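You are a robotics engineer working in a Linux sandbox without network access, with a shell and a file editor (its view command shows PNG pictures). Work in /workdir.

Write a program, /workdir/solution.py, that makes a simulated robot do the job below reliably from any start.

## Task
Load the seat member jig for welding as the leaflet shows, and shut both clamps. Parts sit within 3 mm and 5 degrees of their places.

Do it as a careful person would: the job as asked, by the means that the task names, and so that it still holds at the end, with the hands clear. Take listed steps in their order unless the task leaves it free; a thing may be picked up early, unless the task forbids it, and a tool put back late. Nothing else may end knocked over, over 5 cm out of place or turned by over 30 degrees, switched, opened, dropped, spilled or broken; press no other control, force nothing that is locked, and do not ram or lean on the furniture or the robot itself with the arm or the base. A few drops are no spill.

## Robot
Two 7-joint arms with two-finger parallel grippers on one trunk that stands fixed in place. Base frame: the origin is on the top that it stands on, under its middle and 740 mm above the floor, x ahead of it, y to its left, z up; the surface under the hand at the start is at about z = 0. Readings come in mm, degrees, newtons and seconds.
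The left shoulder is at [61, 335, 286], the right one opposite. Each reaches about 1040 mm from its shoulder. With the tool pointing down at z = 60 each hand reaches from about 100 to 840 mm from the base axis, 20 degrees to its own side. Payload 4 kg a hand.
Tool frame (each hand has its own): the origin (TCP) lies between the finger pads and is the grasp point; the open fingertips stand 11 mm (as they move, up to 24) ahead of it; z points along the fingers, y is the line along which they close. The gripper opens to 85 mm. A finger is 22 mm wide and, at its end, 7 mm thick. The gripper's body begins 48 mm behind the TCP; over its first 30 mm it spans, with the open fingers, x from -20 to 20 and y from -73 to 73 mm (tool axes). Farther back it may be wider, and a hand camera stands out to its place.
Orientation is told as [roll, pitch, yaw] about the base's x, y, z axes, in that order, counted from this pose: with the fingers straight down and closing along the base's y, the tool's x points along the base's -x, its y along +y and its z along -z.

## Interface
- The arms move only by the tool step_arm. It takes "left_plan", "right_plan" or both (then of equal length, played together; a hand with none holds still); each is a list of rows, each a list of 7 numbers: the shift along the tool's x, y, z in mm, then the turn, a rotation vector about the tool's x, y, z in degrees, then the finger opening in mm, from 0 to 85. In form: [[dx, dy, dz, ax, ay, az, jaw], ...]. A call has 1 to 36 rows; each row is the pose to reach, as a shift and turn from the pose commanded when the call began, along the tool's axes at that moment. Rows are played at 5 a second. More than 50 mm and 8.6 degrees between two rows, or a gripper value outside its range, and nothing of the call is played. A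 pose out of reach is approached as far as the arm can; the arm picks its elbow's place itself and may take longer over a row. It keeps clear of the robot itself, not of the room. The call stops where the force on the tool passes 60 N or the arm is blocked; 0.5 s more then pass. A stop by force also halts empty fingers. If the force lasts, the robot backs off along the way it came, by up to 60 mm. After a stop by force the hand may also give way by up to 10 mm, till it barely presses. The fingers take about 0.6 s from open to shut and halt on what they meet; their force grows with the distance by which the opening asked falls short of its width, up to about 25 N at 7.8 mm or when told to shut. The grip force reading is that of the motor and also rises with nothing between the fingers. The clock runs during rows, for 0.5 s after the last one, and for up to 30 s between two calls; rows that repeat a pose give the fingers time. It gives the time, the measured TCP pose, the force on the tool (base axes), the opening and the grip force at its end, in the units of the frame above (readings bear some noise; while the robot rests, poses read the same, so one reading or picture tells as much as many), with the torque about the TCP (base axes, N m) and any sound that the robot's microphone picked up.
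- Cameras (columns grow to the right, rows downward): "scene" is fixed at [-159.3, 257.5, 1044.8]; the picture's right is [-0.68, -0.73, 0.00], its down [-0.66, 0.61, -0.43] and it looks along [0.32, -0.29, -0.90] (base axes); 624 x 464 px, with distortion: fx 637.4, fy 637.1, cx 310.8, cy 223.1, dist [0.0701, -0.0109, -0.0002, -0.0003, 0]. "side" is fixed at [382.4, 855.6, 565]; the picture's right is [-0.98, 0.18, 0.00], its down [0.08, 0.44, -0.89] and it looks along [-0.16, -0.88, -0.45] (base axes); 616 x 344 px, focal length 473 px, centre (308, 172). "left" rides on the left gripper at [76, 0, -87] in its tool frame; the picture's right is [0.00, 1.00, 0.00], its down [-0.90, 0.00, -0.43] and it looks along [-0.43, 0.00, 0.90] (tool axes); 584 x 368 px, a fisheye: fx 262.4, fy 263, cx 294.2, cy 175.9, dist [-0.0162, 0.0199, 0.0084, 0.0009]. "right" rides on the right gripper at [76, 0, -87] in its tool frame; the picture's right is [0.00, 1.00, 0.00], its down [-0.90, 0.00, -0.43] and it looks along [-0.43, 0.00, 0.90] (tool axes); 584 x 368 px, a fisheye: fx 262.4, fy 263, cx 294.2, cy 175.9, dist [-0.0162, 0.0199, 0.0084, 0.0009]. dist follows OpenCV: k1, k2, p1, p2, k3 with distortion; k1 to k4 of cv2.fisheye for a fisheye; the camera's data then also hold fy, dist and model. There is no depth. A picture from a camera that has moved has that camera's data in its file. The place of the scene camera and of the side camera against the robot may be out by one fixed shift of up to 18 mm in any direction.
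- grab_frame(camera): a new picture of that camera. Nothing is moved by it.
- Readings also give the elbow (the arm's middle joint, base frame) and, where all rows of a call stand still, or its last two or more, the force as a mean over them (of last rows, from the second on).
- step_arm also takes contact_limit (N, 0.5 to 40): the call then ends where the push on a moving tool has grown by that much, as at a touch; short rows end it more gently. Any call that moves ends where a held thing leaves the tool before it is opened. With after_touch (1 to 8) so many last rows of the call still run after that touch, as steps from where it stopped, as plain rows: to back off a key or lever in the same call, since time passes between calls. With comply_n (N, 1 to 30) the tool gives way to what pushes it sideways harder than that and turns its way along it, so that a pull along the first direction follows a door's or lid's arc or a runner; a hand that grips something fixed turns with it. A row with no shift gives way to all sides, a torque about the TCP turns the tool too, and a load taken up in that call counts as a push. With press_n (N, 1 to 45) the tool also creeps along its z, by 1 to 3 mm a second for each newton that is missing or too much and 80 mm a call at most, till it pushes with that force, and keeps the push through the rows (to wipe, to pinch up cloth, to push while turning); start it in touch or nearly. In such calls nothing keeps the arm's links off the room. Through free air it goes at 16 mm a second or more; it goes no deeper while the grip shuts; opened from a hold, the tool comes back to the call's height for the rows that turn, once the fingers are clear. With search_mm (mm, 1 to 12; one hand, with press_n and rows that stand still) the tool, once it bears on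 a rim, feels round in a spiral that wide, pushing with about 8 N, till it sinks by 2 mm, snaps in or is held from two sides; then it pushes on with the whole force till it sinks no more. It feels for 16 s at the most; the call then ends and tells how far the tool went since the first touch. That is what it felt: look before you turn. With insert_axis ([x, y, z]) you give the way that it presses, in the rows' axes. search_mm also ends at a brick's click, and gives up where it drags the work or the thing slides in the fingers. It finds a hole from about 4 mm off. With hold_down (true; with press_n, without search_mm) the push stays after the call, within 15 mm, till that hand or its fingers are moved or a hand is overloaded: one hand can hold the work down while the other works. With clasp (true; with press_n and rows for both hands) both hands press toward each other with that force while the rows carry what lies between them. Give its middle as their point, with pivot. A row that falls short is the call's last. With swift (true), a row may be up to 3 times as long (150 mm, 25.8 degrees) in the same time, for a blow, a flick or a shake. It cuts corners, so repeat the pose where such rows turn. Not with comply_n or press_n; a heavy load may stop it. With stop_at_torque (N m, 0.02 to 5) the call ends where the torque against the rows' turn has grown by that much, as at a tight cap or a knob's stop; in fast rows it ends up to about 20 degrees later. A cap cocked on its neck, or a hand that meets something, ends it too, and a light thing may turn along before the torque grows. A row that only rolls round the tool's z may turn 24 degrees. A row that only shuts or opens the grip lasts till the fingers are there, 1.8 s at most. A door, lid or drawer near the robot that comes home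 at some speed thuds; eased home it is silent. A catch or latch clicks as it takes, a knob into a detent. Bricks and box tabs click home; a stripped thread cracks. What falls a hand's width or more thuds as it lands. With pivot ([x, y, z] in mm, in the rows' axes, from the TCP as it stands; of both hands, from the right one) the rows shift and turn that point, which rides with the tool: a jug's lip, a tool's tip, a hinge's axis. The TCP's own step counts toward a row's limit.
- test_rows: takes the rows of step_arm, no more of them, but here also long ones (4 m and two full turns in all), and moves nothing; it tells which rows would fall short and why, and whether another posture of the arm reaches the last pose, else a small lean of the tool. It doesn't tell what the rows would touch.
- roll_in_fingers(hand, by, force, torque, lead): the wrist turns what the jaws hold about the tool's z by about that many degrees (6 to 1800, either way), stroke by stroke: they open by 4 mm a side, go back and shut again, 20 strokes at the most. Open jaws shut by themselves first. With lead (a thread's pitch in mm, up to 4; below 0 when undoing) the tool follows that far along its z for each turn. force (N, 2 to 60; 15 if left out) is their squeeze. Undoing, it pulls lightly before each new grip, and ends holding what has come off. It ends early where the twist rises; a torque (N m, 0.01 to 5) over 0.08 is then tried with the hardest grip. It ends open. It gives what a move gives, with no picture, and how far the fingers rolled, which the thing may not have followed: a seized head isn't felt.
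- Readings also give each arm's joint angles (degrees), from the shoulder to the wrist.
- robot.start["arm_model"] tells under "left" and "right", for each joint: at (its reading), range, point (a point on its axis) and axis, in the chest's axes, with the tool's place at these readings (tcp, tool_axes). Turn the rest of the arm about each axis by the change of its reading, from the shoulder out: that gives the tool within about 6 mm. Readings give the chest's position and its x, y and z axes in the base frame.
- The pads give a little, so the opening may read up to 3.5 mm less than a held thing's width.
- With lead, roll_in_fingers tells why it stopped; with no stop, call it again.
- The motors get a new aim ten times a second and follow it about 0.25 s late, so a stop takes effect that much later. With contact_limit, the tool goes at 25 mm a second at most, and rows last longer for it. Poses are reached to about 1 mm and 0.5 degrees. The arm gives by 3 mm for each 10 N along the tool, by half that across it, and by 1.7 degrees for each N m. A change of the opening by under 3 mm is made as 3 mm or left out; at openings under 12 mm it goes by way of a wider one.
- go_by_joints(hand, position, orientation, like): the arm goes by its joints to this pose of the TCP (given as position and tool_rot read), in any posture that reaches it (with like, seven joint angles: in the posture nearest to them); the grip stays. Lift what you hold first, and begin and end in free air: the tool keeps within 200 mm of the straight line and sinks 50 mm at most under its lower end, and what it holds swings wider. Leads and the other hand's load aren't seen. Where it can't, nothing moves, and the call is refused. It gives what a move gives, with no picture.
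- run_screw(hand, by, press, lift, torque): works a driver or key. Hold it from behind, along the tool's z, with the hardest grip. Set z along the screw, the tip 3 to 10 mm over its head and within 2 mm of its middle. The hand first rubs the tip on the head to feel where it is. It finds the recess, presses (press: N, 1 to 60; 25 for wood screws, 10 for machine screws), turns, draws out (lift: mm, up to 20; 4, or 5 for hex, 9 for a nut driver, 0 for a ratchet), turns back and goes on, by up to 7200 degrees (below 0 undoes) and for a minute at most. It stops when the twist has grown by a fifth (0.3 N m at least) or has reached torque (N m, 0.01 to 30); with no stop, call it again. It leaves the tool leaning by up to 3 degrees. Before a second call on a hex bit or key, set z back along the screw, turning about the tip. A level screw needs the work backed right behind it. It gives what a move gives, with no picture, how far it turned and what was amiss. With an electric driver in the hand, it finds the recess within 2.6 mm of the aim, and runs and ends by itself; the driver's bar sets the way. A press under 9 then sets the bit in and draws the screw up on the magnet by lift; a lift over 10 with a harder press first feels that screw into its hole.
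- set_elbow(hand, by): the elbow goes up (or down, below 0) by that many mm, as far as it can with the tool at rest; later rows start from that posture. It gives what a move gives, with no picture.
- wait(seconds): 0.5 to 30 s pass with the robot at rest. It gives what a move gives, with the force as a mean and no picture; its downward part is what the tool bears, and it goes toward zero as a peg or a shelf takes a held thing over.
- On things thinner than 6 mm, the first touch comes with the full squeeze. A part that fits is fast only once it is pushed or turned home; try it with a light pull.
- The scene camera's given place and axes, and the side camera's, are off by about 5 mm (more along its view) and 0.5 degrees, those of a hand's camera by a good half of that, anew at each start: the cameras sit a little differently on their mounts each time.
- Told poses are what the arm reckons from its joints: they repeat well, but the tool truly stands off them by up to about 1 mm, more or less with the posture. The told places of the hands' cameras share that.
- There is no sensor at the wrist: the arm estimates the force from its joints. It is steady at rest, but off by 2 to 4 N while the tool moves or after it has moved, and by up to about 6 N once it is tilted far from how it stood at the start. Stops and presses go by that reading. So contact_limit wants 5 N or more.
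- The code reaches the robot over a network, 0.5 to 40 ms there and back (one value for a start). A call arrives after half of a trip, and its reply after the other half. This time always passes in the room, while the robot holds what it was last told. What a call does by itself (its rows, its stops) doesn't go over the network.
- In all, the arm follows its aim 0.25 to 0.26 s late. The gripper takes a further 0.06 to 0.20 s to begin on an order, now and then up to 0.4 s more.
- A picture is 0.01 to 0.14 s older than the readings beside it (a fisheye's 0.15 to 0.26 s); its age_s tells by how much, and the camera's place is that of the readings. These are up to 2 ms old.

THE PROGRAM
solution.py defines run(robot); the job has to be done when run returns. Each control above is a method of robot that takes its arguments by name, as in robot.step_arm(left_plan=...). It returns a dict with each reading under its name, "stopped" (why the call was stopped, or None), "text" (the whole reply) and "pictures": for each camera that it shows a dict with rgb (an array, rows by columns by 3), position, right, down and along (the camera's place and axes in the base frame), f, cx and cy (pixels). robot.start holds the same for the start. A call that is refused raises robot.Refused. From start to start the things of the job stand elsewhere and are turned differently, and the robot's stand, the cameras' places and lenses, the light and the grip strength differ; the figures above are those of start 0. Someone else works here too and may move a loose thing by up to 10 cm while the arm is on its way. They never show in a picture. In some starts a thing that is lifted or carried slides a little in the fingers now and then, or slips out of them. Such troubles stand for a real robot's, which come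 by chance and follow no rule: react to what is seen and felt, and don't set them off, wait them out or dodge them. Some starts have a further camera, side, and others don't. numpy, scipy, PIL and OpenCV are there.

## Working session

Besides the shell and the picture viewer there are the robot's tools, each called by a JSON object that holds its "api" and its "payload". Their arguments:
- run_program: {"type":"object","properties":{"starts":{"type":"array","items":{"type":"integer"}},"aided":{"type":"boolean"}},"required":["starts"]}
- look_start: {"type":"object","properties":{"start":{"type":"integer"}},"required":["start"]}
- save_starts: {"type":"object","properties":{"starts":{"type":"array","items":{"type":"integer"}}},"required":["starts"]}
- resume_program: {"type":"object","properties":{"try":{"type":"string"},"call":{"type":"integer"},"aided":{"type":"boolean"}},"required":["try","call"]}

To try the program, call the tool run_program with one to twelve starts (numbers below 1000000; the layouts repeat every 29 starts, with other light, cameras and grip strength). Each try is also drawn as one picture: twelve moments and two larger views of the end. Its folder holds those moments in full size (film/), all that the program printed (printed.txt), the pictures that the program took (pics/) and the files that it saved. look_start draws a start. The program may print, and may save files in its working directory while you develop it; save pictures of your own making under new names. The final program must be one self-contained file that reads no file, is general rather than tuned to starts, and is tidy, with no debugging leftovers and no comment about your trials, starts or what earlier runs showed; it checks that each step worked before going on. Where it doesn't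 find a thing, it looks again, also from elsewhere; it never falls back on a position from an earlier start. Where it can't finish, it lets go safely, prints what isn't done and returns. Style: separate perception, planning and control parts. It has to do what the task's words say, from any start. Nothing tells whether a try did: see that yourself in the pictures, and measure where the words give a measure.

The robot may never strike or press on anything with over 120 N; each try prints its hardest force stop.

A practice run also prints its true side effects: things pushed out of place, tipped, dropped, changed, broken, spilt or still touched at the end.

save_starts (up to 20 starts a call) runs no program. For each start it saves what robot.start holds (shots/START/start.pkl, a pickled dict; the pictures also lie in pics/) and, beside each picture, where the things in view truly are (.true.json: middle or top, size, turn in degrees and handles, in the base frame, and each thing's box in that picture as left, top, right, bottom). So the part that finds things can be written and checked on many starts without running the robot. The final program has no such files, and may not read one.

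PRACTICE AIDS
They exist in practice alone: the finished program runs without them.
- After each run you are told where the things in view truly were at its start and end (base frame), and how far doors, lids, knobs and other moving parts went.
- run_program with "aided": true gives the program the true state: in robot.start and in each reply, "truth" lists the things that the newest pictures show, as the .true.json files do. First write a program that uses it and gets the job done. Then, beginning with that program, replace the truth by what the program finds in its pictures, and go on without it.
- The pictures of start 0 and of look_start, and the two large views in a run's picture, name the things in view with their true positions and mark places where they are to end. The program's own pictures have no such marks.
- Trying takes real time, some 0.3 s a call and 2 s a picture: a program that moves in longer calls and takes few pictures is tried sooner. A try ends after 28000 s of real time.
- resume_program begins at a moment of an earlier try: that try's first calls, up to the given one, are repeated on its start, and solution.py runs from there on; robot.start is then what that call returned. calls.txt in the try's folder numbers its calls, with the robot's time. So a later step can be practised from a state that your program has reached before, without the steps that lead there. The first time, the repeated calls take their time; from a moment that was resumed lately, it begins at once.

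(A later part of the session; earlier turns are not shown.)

View /workdir/pics/m.png

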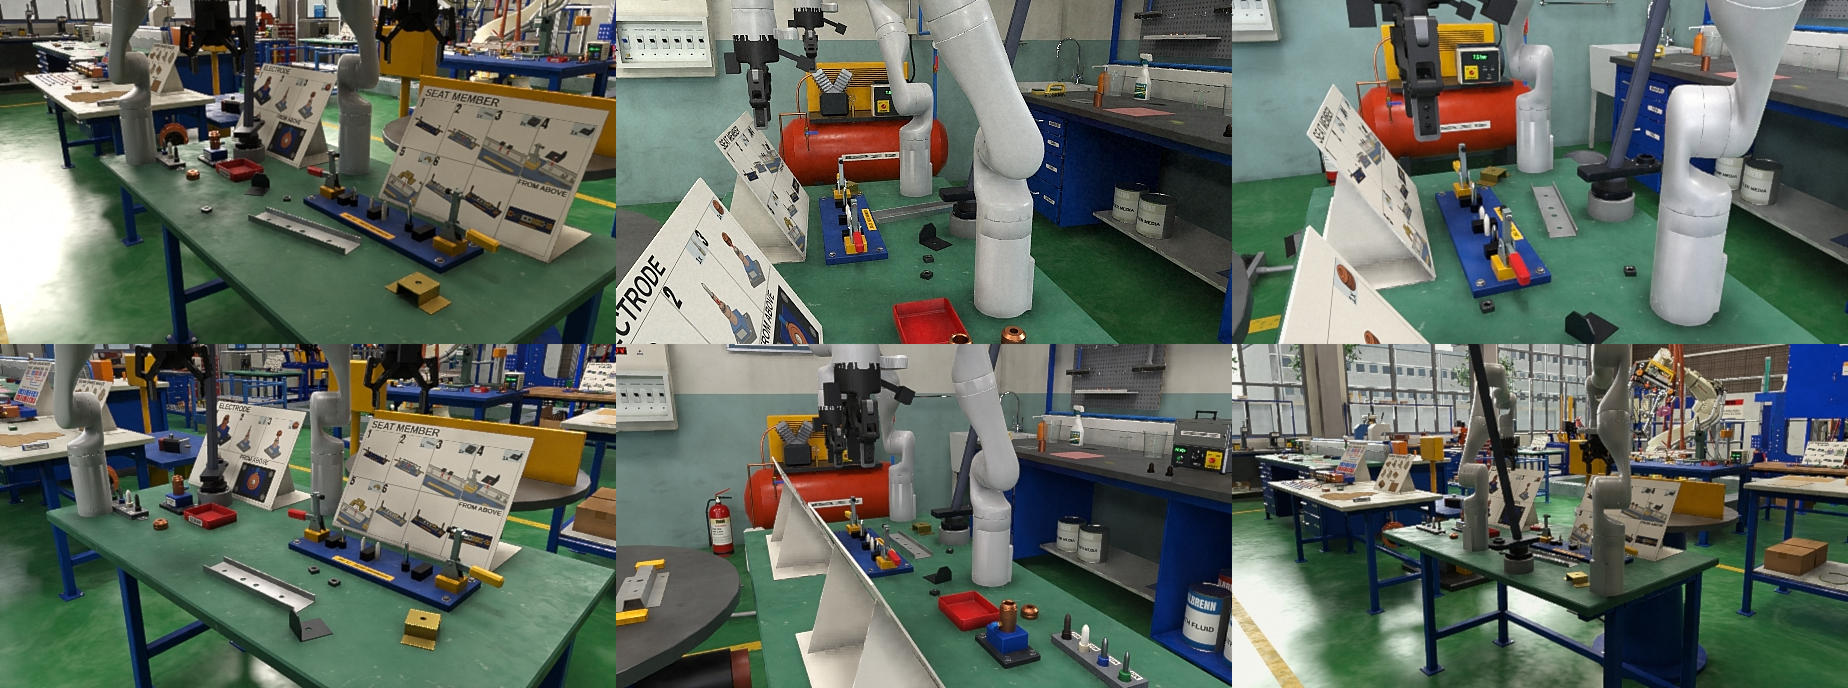

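```bash
cd /workdir; mkdir -p dev; cat > dev/lib0.py <<'E'
import numpy as np, cv2, pickle, time
from scipy.spatial.transform import Rotation as Rot
R0=np.diag([-1.,1,-1])
def rpy2R(r): return Rot.from_euler('xyz',r,degrees=True).as_matrix()@R0
def R2rpy(R): return Rot.from_matrix(R@R0).as_euler('xyz',degrees=True)
class Bot:
    def __init__(s,robot):
        s.r=robot; s.last=robot.start; s.jaw={h:min(85,robot.start[h+'_gripper_width']) for h in('left','right')}; s.shots=[]
    def pose(s,h): return np.array(s.last[h+'_position']),rpy2R(s.last[h+'_tool_rot'])
    def rows(s,h,p,R,jaw,step=45,ang=8):
        p0,Ra=s.pose(h); d=Ra.T@(np.array(p,float)-p0); rv=Rot.from_matrix(Ra.T@R).as_rotvec(degrees=True)
        n=int(max(1,np.ceil(np.linalg.norm(d)/step),np.ceil(np.linalg.norm(rv)/ang)))
        return [[*map(float,d*k/n),*map(float,rv*k/n),float(jaw)] for k in range(1,n+1)]
    def move(s,h,p,rpy,jaw=None,step=45,**kw):
        if jaw is not None: s.jaw[h]=jaw
        R=rpy2R(rpy) if np.ndim(rpy)==1 else rpy
        s.last=s.r.step_arm(**{h+'_plan':s.rows(h,p,R,s.jaw[h],step)},**kw)
        s.show(h,p)
        return s.last
    def show(s,h,p=None):
        l=s.last
        print(h,'t',l['t'],'aim',None if p is None else np.round(p,1),'got',l[h+'_position'],l[h+'_tool_rot'],'F',l[h+'_ft_force'],'w',l[h+'_gripper_width'],l[h+'_grasp_force'],'q',l[h+'_joint angles'],l['stopped'])
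    def joints(s,h,p,rpy,like=None):
        kw={} if like is None else {'like':like}
        s.last=s.r.go_by_joints(hand=h,position=[float(x) for x in p],orientation=[float(x) for x in rpy],**kw); s.show(h,p)
    def snap(s,cam,tag=''):
        r=s.r.grab_frame(camera=cam); p=dict(r['pictures'][cam]); p['tag']=tag; p['cam']=cam; p['truth']=r.get('truth')
        if cam in('left','right'): p['tcp']=s.pose(cam); p['width']=s.last[cam+'_gripper_width']
        s.shots.append(p); return p
    def save(s): pickle.dump(s.shots,open('shots.pkl','wb'))
E
cat > dev/e1.py <<'E'
def run(robot):
    b=Bot(robot); h='right'
    r=b.move(h,[330,-30,330],[0,0,0]); print(r['text']); print(list(r), list(r['pictures']))
    n=np.array([-0.87,0,0.5])
    for z,x in((200,512),(75,442)):
        for y in ((-150,-50,55,160) if z>100 else (160,55,-50,-150)):
            R=rpy2R([0,-42,0]); c=np.array([x,y,z])+n*175
            p=c-R@np.array([76,0,-87])
            b.move(h,p,R); b.snap(h,f'leaf{z}_{y}')
    b.move(h,[300,-150,250],[0,0,0])
    for y in (-200,-50,100):
        b.move(h,[300,y,150],[0,0,0]); b.snap(h,f'jig{y}')
    r=robot.grab_frame(camera='right'); print(r['text'],list(r))
    b.save()
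E
cat dev/lib0.py dev/e1.py > solution.py
```

```text
(no output)
```

{"api": "run_program", "payload": {"starts": [0], "aided": true}}

```text
start 0: the program ran to its end; ended at 22 s after 25 calls; force stops 0; side effects: none; picture: runs/004_start0/film.png
truly, at the start (base frame, mm): pressed channel middle [169.0, 20.0, 8.0], turned -89.0 degrees; dark angle bracket middle [269.0, 265.0, 21.0], turned -87.0 degrees; gold bridge bracket middle [76.0, -158.0, 13.0], turned -73.0 degrees; large weld nut middle [293.0, 199.0, 5.0], turned 75.0 degrees; large weld nut middle [133.0, 249.0, 5.0], turned 32.0 degrees; leaflet middle [464.0, 590.0, 133.0], turned -90.0 degrees; leaflet middle [495.0, 5.0, 133.0], turned -91.0 degrees; red hold-down clamp middle [285.0, 160.0, 74.0], turned to 95.0 degrees (shut 0.0, open 95.0); yellow hold-down clamp middle [285.0, -259.0, 75.0], turned to 95.0 degrees (shut 0.0, open 95.0); red scrap tray middle [205.0, 440.0, 14.0], turned -90.0 degrees
truly, at the end (base frame, mm): pressed channel middle [169.0, 20.0, 8.0], turned -89.0 degrees; dark angle bracket middle [269.0, 265.0, 21.0], turned -87.0 degrees; gold bridge bracket middle [76.0, -158.0, 13.0], turned -73.0 degrees; large weld nut middle [293.0, 199.0, 5.0], turned 75.0 degrees; large weld nut middle [133.0, 249.0, 5.0], turned 32.0 degrees; red hold-down clamp middle [285.0, 160.0, 74.0], turned to 95.0 degrees (shut 0.0, open 95.0); leaflet middle [495.0, 5.0, 133.0], turned -91.0 degrees; leaflet middle [464.0, 590.0, 133.0], turned -90.0 degrees; yellow hold-down clamp middle [285.0, -259.0, 75.0], turned to 95.0 degrees (shut 0.0, open 95.0); red scrap tray middle [205.0, 440.0, 14.0], turned -90.0 degrees
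truly, parts that move: red hold-down clamp turns from 0 (shut) to 95 (open) degrees: 95 at the start, 95 to 95 on the way, 95 at the end; yellow hold-down clamp turns from 0 (shut) to 95 (open) degrees: 95 at the start, 95 to 95 on the way, 95 at the end
285.5]
chest axes: [[1.0, 0.0, 0.0], [0.0, 1.0, 0.0], [0.0, 0.0, 1.0]]
['stopped', 'text', 't', 'left_position', 'left_tool_rot', 'left_ft_force', 'left_wrist_torque', 'left_gripper_width', 'left_grasp_force', 'left_joint angles', 'left_elbow', 'right_position', 'right_tool_rot', 'right_ft_force', 'right_wrist_torque', 'right_gripper_width', 'right_grasp_force', 'right_joint angles', 'right_elbow', "right joints allow a turn about the tool's z of", 'chest position', 'chest axes', 'truth', 'pictures'] []
right t 2.9 aim [ 474.4 -150.   273.7] got [473.8, -149.2, 273.7] [0.3, -41.8, -0.2] F [1.2, -3.9, 0.1] w 85.2 0.0 q [56.2, 4.2, 16.7, 125.6, 58.2, 28.6, 92.8] None
right t 4.8 aim [474.4 -50.  273.7] got [475.0, -50.9, 273.8] [-0.2, -42.2, 0.0] F [-0.2, -3.3, -0.7] w 85.2 0.1 q [64.6, 13.6, 13.7, 114.2, 53.5, 37.0, 88.2] None
right t 5.9 aim [474.4  55.  273.7] got [473.8, 55.4, 273.3] [-0.4, -42.0, 0.4] F [0.4, -2.8, -0.1] w 85.2 0.1 q [67.9, 24.0, 8.8, 98.2, 47.8, 45.9, 89.1] None
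right t 7.0 aim [474.4 160.  273.7] got [475.3, 159.9, 274.1] [0.1, -41.7, -0.2] F [0.1, -3.6, -0.1] w 85.2 0.0 q [70.6, 35.3, 6.7, 77.9, 41.9, 55.6, 93.2] None
right t 9.1 aim [404.4 160.  148.7] got [404.2, 160.7, 148.9] [0.0, -42.0, 0.0] F [1.7, -3.0, 0.2] w 85.2 0.0 q [81.9, 42.5, 12.3, 91.9, 48.8, 44.3, 70.9] None
right t 10.3 aim [404.4  55.  148.7] got [404.2, 55.0, 148.2] [0.2, -42.0, 0.1] F [0.1, -2.7, 0.3] w 85.2 0.2 q [83.5, 33.8, 18.8, 113.1, 60.9, 32.8, 58.8] None
right t 11.6 aim [404.4 -50.  148.7] got [404.5, -50.2, 148.7] [0.2, -42.0, 0.0] F [0.7, -3.3, 0.6] w 85.2 0.0 q [86.8, 27.5, 30.5, 130.9, 82.7, 22.7, 40.6] None
right t 12.9 aim [ 404.4 -150.   148.7] got [404.3, -149.8, 148.9] [0.0, -42.1, 0.0] F [0.3, -2.2, -0.3] w 85.2 0.0 q [66.4, 20.0, 17.3, 145.1, 114.6, 28.7, 17.6] None
right t 16.8 aim [ 300 -150  250] got [299.9, -149.7, 249.6] [-0.2, -0.1, -0.1] F [0.0, -0.4, 0.3] w 85.2 0.0 q [52.3, 2.7, 16.2, 115.3, -0.6, 62.2, 144.0] None
right t 18.6 aim [ 300 -200  150] got [299.6, -198.9, 149.8] [0.2, 0.2, -0.2] F [-0.2, -0.9, -1.2] w 85.2 0.0 q [43.8, 9.8, 18.0, 130.7, -5.1, 40.2, 157.6] None
right t 20.7 aim [300 -50 150] got [300.3, -51.3, 150.0] [0.0, -0.2, 0.2] F [0.0, -1.1, 0.0] w 85.2 0.1 q [59.4, 20.1, 13.3, 115.1, -6.2, 45.3, 137.6] None
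right t 22.1 aim [300 100 150] got [300.7, 100.2, 149.7] [-0.2, 0.2, -0.3] F [1.6, -1.0, 0.1] w 85.2 0.0 q [68.6, 33.9, 12.6, 90.7, -8.5, 56.6, 126.4] None
taken ['stopped', 'text', 'taken', 'truth', 'pictures']
```

```bash
cd /workdir; ls runs/004_start0 runs/004_start0/pics; head -24 runs/004_start0/printed.txt; python3 - <<'E'
import pickle,cv2,numpy as np
S=pickle.load(open('runs/004_start0/shots.pkl','rb'))
ims=[cv2.resize(s['rgb'][::-1,::-1,::-1][40:,80:500],None,fx=2.2,fy=2.2,interpolation=cv2.INTER_CUBIC) for s in S[:8]]
cv2.imwrite('pics/m.png',np.vstack([np.hstack([ims[3],ims[2]]),np.hstack([ims[1],ims[0]])]))
cv2.imwrite('pics/m2.png',np.vstack([np.hstack([ims[4],ims[5]]),np.hstack([ims[6],ims[7]])]))
E
```

```text
runs/004_start0:
calls.txt
film
film.png
pics
printed.txt
shots.pkl
solution.py

runs/004_start0/pics:
000_left.json
000_left.png
000_right.json
000_right.png
000_scene.json
000_scene.png
000_side.json
000_side.png
003_right.json
003_right.png
005_right.json
005_right.png
008_right.json
008_right.png
010_right.json
010_right.png
012_right.json
012_right.png
014_right.json
014_right.png
017_right.json
017_right.png
019_right.json
019_right.png
023_right.json
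023_right.png
025_right.json
025_right.png
028_right.json
028_right.png
029_right.json
029_right.png
right t 0.9 aim [330 -30 330] got [329.9, -30.3, 329.5] [0.0, -0.2, 0.0] F [0.5, -0.8, -0.1] w 85.2 0.0 q [47.3, 12.9, -0.8, 87.6, 0.3, 79.4, 131.9] None
t: 0.9
left_position: [462.4, 402.6, 318.0]
left_tool_rot: [0.0, 0.1, -0.1]
left_ft_force: [-0.1, -0.3, 0.1]
left_wrist_torque: [0.05, -0.02, -0.02]
left_gripper_width: 85.2
left_grasp_force: 0.1
left_joint angles: [13.2, 14.7, 31.0, 89.0, -7.7, 78.4, -161.4]
left_elbow: [169.2, 311.0, 692.0]
right_position: [329.9, -30.3, 329.5]
right_tool_rot: [0.0, -0.2, 0.0]
right_ft_force: [0.5, -0.8, -0.1]
right_wrist_torque: [0.3, 0.08, 0.01]
right_gripper_width: 85.2
right_grasp_force: 0.0
right_joint angles: [47.3, 12.9, -0.8, 87.6, 0.3, 79.4, 131.9]
right_elbow: [126.8, -265.1, 696.0]
right joints allow a turn about the tool's z of: [320.0, -50.0]
chest position: [0.0, -0.1, 285.5]
chest axes: [[1.0, 0.0, 0.0], [0.0, 1.0, 0.0], [0.0, 0.0, 1.0]]
['stopped', 'text', 't', 'left_position', 'left_tool_rot', 'left_ft_force', 'left_wrist_torque', 'left_gripper_width', 'left_grasp_force', 'left_joint angles', 'left_elbow', 'right_position', 'right_tool_rot', 'right_ft_force', 'right_wrist_torque', 'right_gripper_width', 'right_grasp_force', 'right_joint angles', 'right_elbow', "right joints allow a turn about the tool's z of", 'chest position', 'chest axes', 'truth', 'pictures'] []
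right t 2.9 aim [ 474.4 -150.   273.7] got [473.8, -149.2, 273.7] [0.3, -41.8, -0.2] F [1.2, -3.9, 0.1] w 85.2 0.0 q [56.2, 4.2, 16.7, 125.6, 58.2, 28.6, 92.8] None
right t 4.8 aim [474.4 -50.  273.7] got [475.0, -50.9, 273.8] [-0.2, -42.2, 0.0] F [-0.2, -3.3, -0.7] w 85.2 0.1 q [64.6, 13.6, 13.7, 114.2, 53.5, 37.0, 88.2] None
```

View /workdir/pics/m.png

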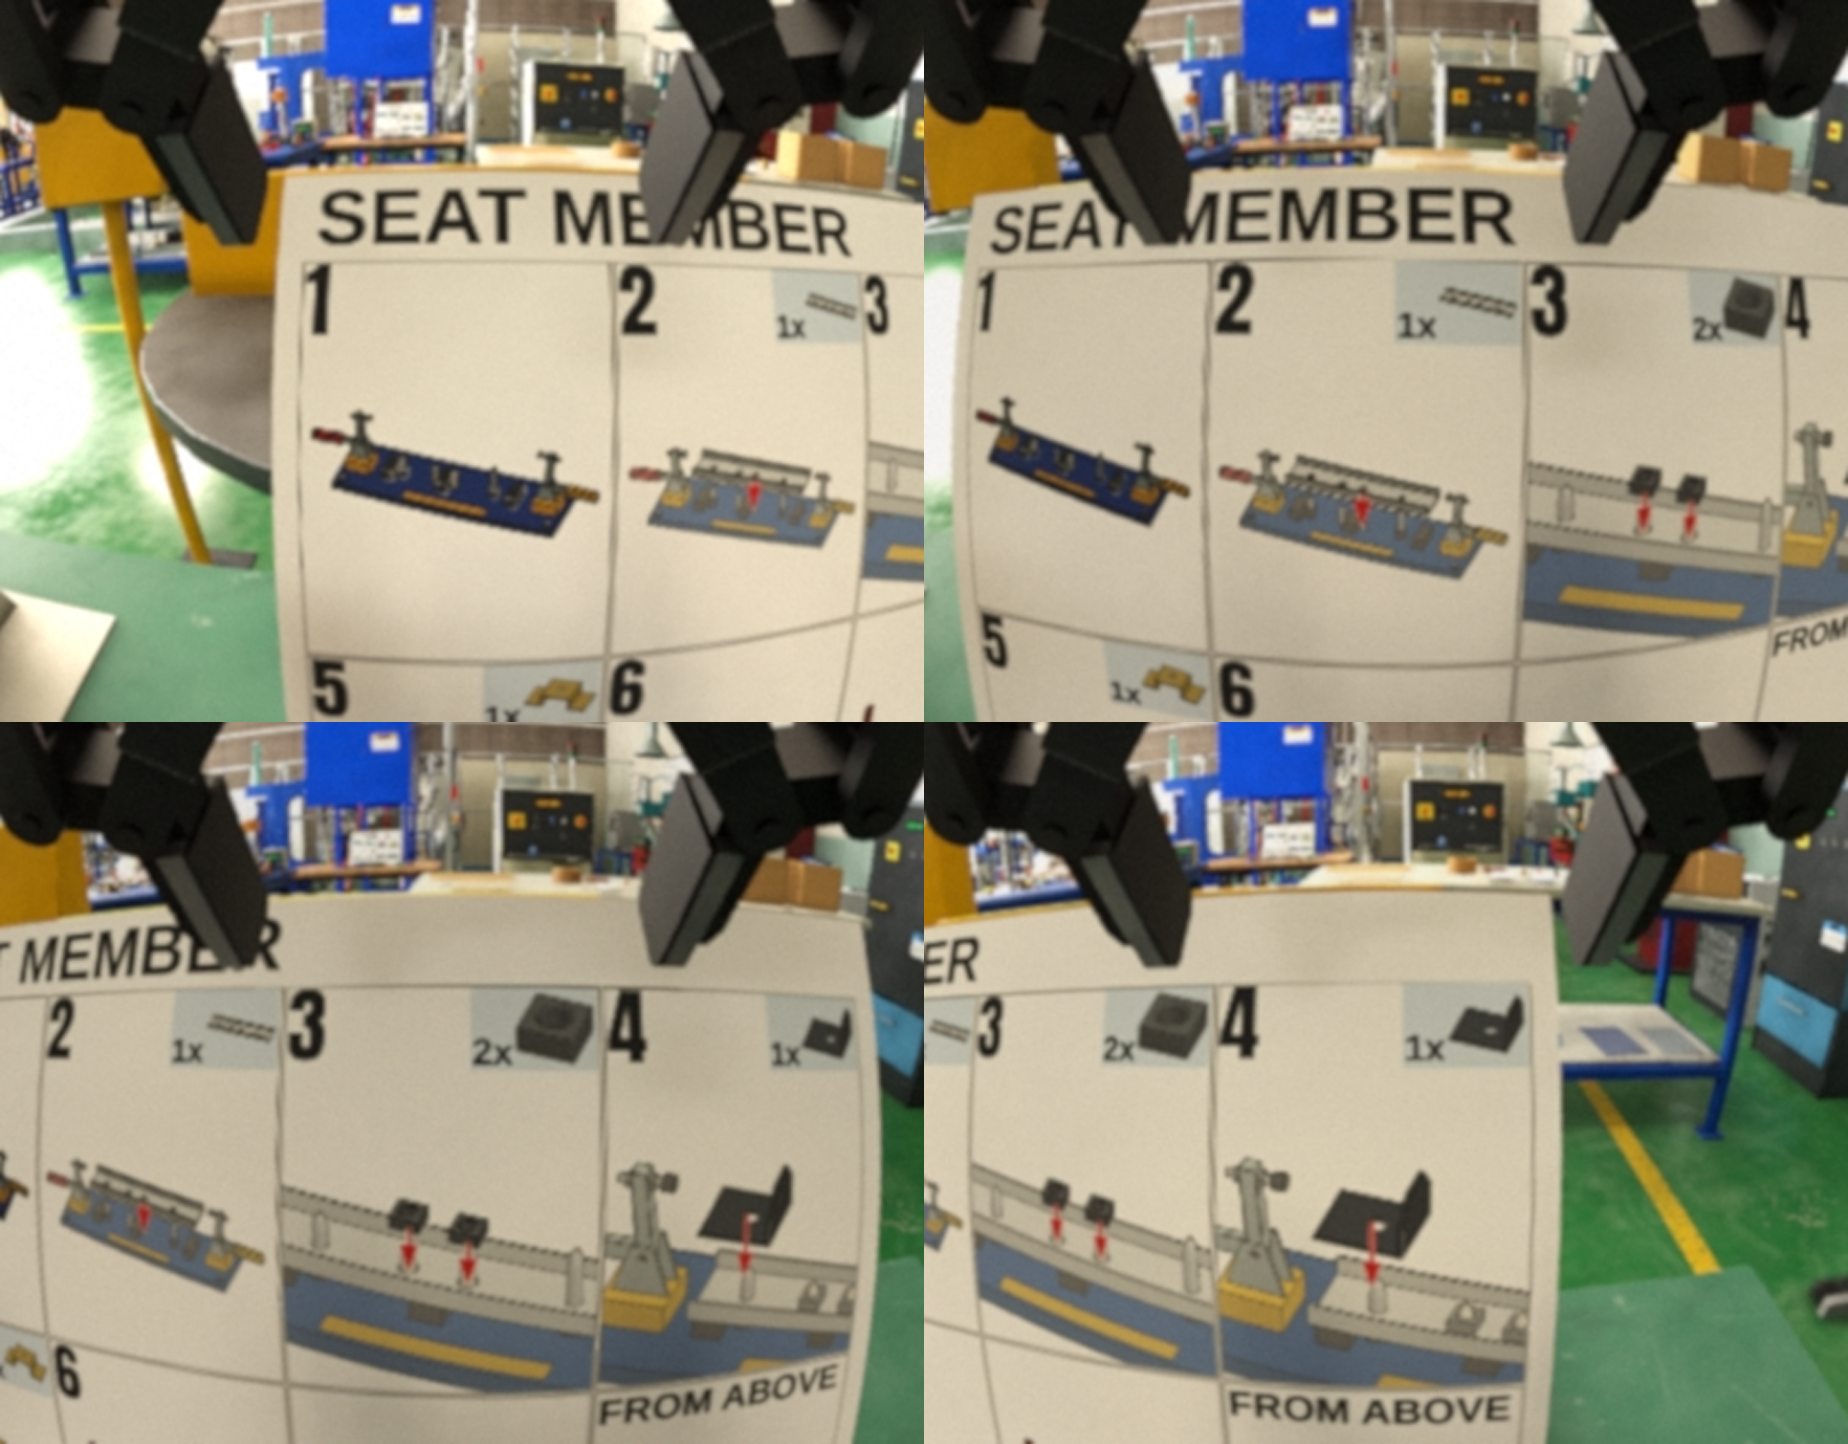

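View /workdir/pics/m2.png

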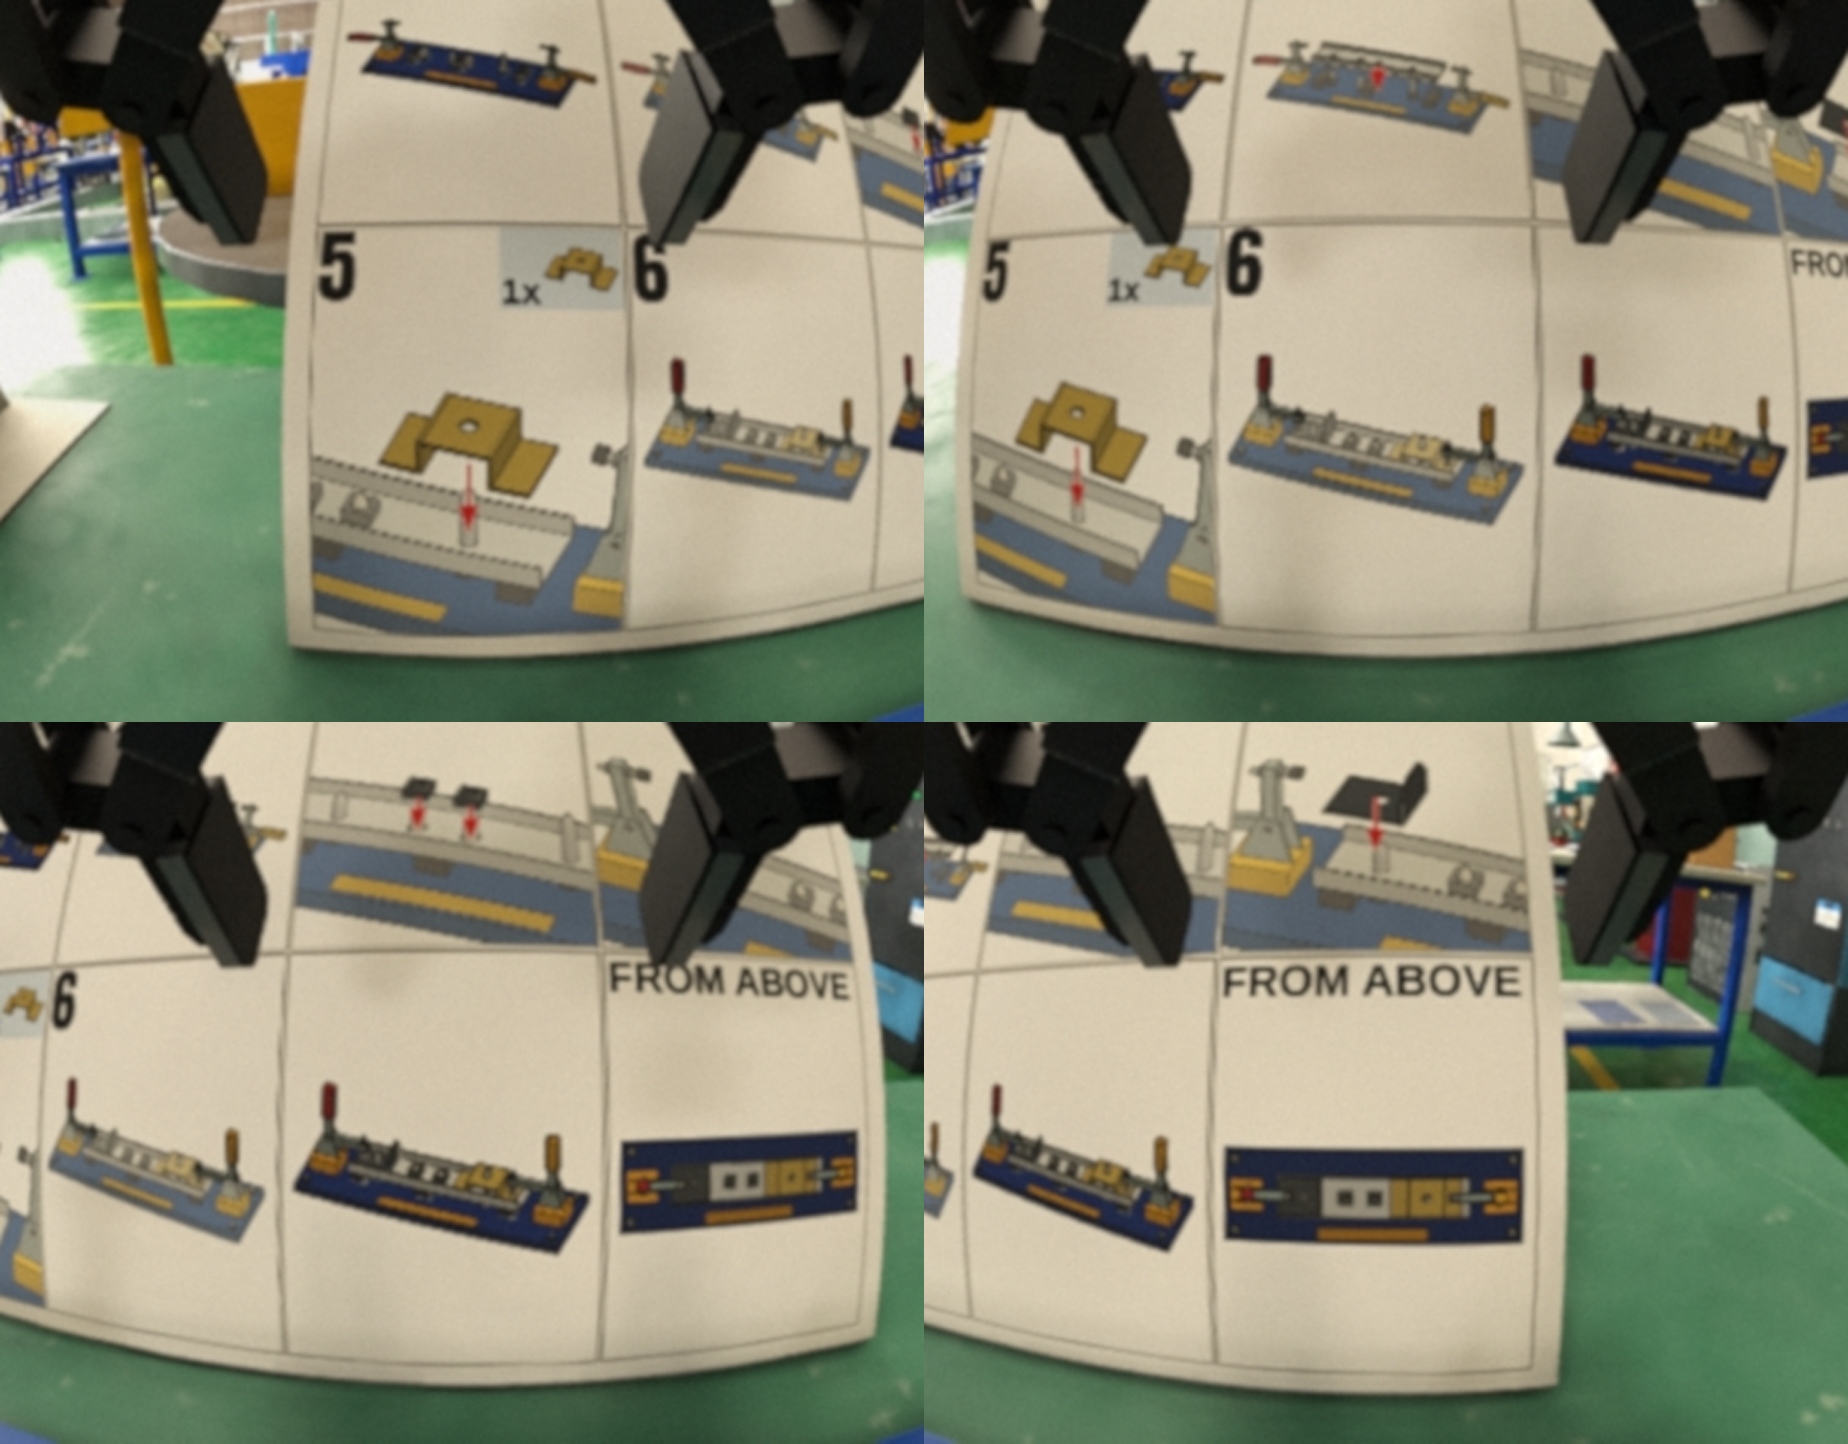

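```bash
cd /workdir; cat > dev/util.py <<'E'
import pickle,cv2,numpy as np,json,glob
def project(p,X):
    X=np.asarray(X,float); d=X-np.asarray(p['position'])
    x=d@np.asarray(p['right']);y=d@np.asarray(p['down']);z=d@np.asarray(p['along'])
    m=p.get('model');k=p.get('dist');fy=p.get('fy',p['f'])
    if m=='fisheye':
        r=np.hypot(x,y)+1e-9;t=np.arctan2(r,z);t2=t*t
        s=t*(1+t2*(k[0]+t2*(k[1]+t2*(k[2]+t2*k[3]))))/r;a=x*s;b=y*s
    else:
        z=np.maximum(z,1e-3);a=x/z;b=y/z
        if m=='radial':
            r2=a*a+b*b;s=1+r2*(k[0]+r2*(k[1]+r2*k[4]))
            a,b=a*s+2*k[2]*a*b+k[3]*(r2+2*a*a),b*s+k[2]*(r2+2*b*b)+2*k[3]*a*b
    return np.stack([p['f']*a+p['cx'],fy*b+p['cy']],-1)
def warp(p,o,u,v,w,h,res):
    a,b=np.meshgrid((np.arange(int(w/res))+.5)*res-w/2,(np.arange(int(h/res))+.5)*res-h/2)
    X=np.array(o,float)+a[...,None]*np.array(u,float)+b[...,None]*np.array(v,float)
    uv=project(p,X).astype(np.float32)
    return cv2.remap(np.ascontiguousarray(p['rgb'][:,:,::-1]),uv[...,0],uv[...,1],cv2.INTER_CUBIC)
def truth(s):
    th={}
    for f in sorted(glob.glob(f'/workdir/shots/{s}/pics/*.true.json')):
        for t in json.load(open(f))['things']: th[(t['name'],tuple(t['centre']))]=t
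    return list(th.values())
def start(s): return pickle.load(open(f'/workdir/shots/{s}/start.pkl','rb'))
def tile(ims,n):
    H=max(i.shape[0] for i in ims);W=max(i.shape[1] for i in ims)
    ims=[np.pad(i,((0,H-i.shape[0]),(0,W-i.shape[1]),(0,0))) for i in ims]
    while len(ims)%n: ims.append(ims[0]*0)
    return np.vstack([np.hstack(ims[i:i+n]) for i in range(0,len(ims),n)])
E
python3 - <<'E'
import sys;sys.path.insert(0,'dev')
from util import *
ims=[]
for s in range(29):
    T=truth(s);st=start(s)
    c=np.mean([t['pivot'] for t in T if 'clamp' in t['name']],0)
    L=min([t for t in T if t['name']=='leaflet'],key=lambda t:np.linalg.norm(c-t['centre']))
    a=np.radians(L['yaw']);u=np.array([np.cos(a),np.sin(a),0]);n=np.array([-u[1],u[0],0])
    v=-(n*0.5+np.array([0,0,.866]))
    o=np.array(L['centre'])-n*20+v*40
    im=warp(st['pictures']['scene'],o,u,v,440,230,1.15)
    cv2.putText(im,str(s),(2,15),0,.6,(0,0,255),2);ims.append(im)
cv2.imwrite('pics/m.png',tile(ims,5))
S=pickle.load(open('runs/004_start0/shots.pkl','rb'))
cv2.imwrite('pics/m2.png',tile([cv2.resize(s['rgb'][:230,:,::-1],None,fx=2,fy=2,interpolation=cv2.INTER_CUBIC) for s in S[8:]],1))
E
```

```text
(no output)
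```

View /workdir/pics/m.png

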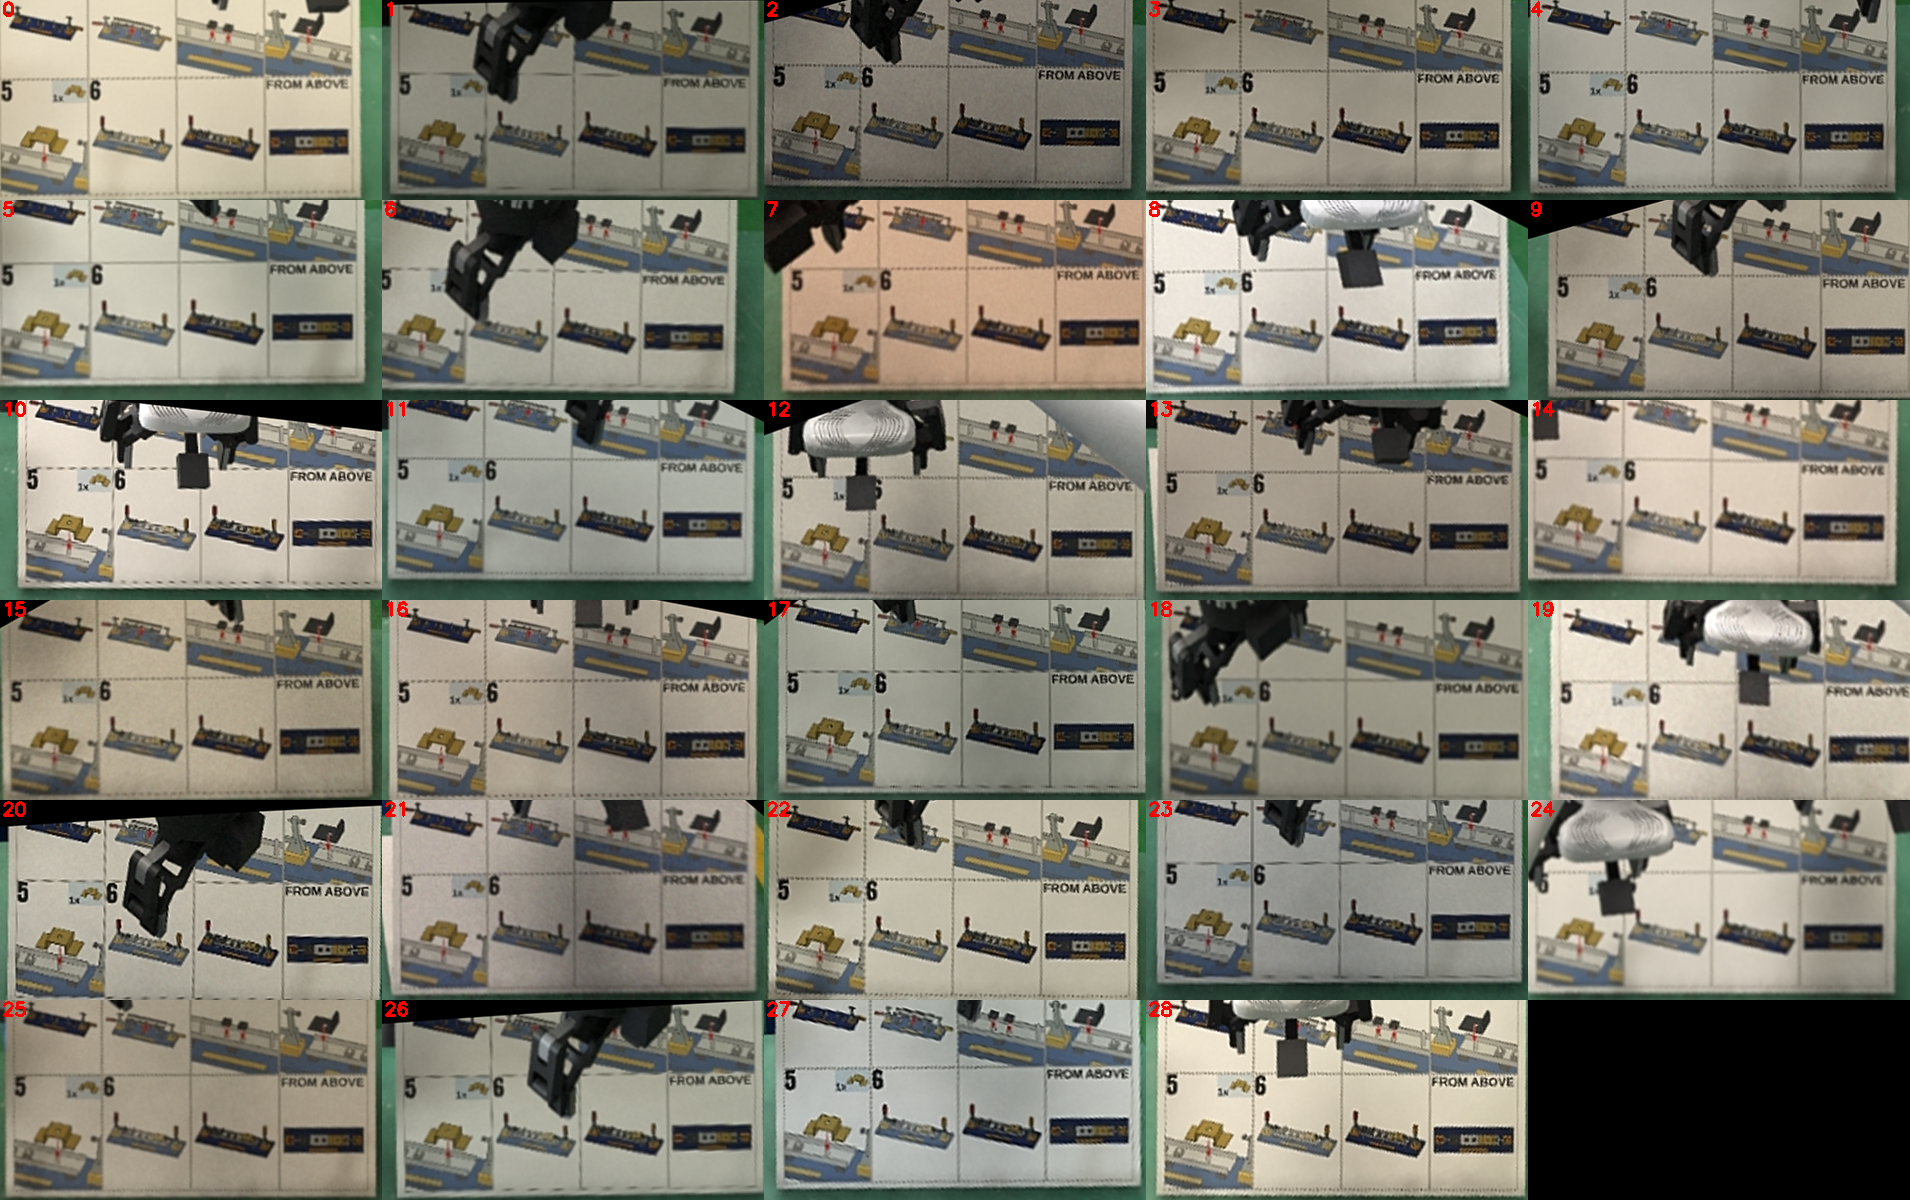

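View /workdir/pics/m2.png

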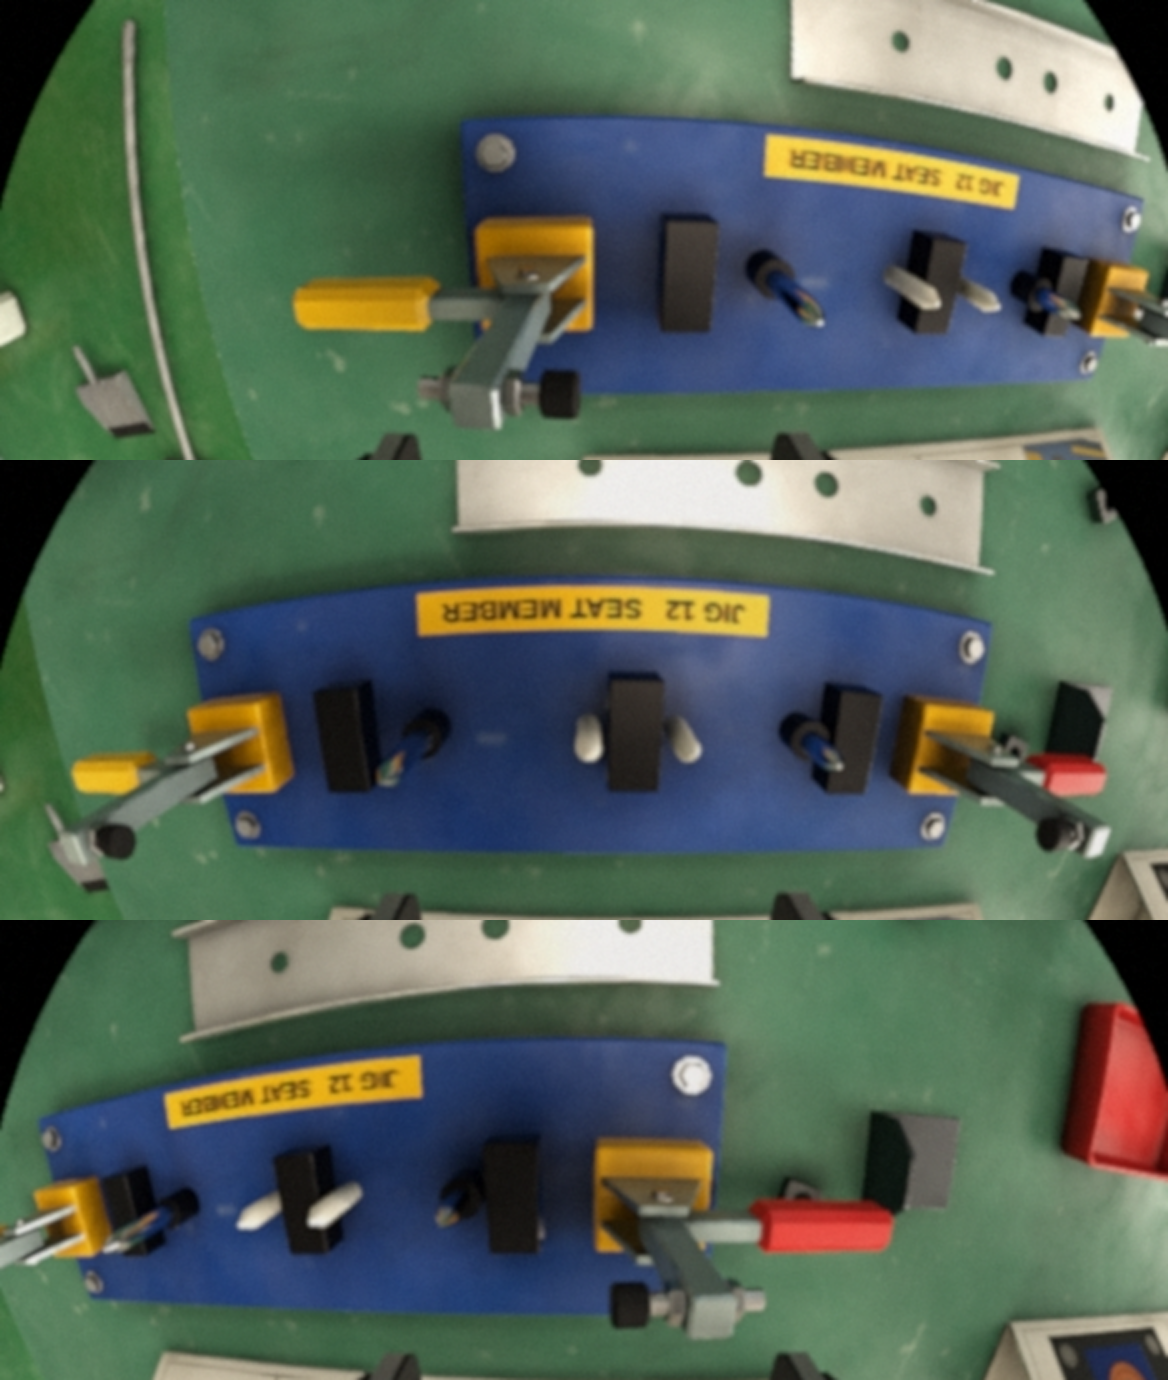

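```bash
cd /workdir
python3 - <<'E'
import sys;sys.path.insert(0,'dev')
from util import *
ims=[]
for s in range(29):
    st=start(s);o=[]
    for c in('left','right'):
        g=cv2.cvtColor(st['pictures'][c]['rgb'],cv2.COLOR_RGB2GRAY).astype(np.float32)
        a=np.abs(g-cv2.GaussianBlur(g,(0,0),1));b=np.abs(g-cv2.GaussianBlur(g,(0,0),3))
        o+=[round(float(np.percentile(a,98)/np.percentile(b,98)),2),round(float(np.median(a)),1),int(g.mean())]
    print(s,o,end=' | ')
    if s in(1,2,3,5,6,7,9,11,15): ims.append(st['pictures']['left']['rgb'][:,:,::-1])
cv2.imwrite('pics/m.png',tile(ims,3))
E
```

```text
0 [0.56, 0.9, 117, 0.29, 0.9, 116] | 1 [0.5, 0.7, 78, 0.4, 1.4, 85] | 2 [0.41, 1.4, 84, 0.38, 1.4, 94] | 3 [0.45, 1.3, 82, 0.35, 1.2, 98] | 4 [0.44, 0.8, 94, 0.4, 0.8, 99] | 5 [0.33, 0.7, 104, 0.38, 1.0, 112] | 6 [0.49, 0.7, 83, 0.45, 1.5, 86] | 7 [0.5, 1.0, 67, 0.44, 0.8, 104] | 8 [0.42, 0.7, 127, 0.33, 0.9, 122] | 9 [0.46, 1.3, 90, 0.42, 0.7, 86] | 10 [0.45, 0.9, 100, 0.41, 1.1, 94] | 11 [0.54, 1.4, 85, 0.37, 0.7, 97] | 12 [0.44, 1.1, 114, 0.51, 0.9, 110] | 13 [0.43, 1.5, 118, 0.48, 0.9, 82] | 14 [0.31, 1.5, 105, 0.29, 1.2, 110] | 15 [0.36, 1.0, 102, 0.49, 1.2, 115] | 16 [0.34, 1.5, 108, 0.39, 1.4, 99] | 17 [0.37, 0.7, 86, 0.42, 1.0, 86] | 18 [0.36, 1.6, 105, 0.43, 0.7, 92] | 19 [0.33, 1.3, 130, 0.47, 0.9, 129] | 20 [0.48, 0.8, 96, 0.52, 0.7, 108] | 21 [0.52, 1.0, 96, 0.45, 0.8, 117] | 22 [0.35, 0.8, 98, 0.3, 0.8, 107] | 23 [0.41, 1.1, 84, 0.51, 0.8, 101] | 24 [0.46, 0.9, 136, 0.34, 1.3, 132] | 25 [0.47, 0.9, 94, 0.38, 0.8, 99] | 26 [0.4, 1.5, 86, 0.36, 0.6, 97] | 27 [0.36, 0.8, 105, 0.33, 1.4, 127] | 28 [0.42, 0.7, 112, 0.38, 0.9, 101] | 
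```

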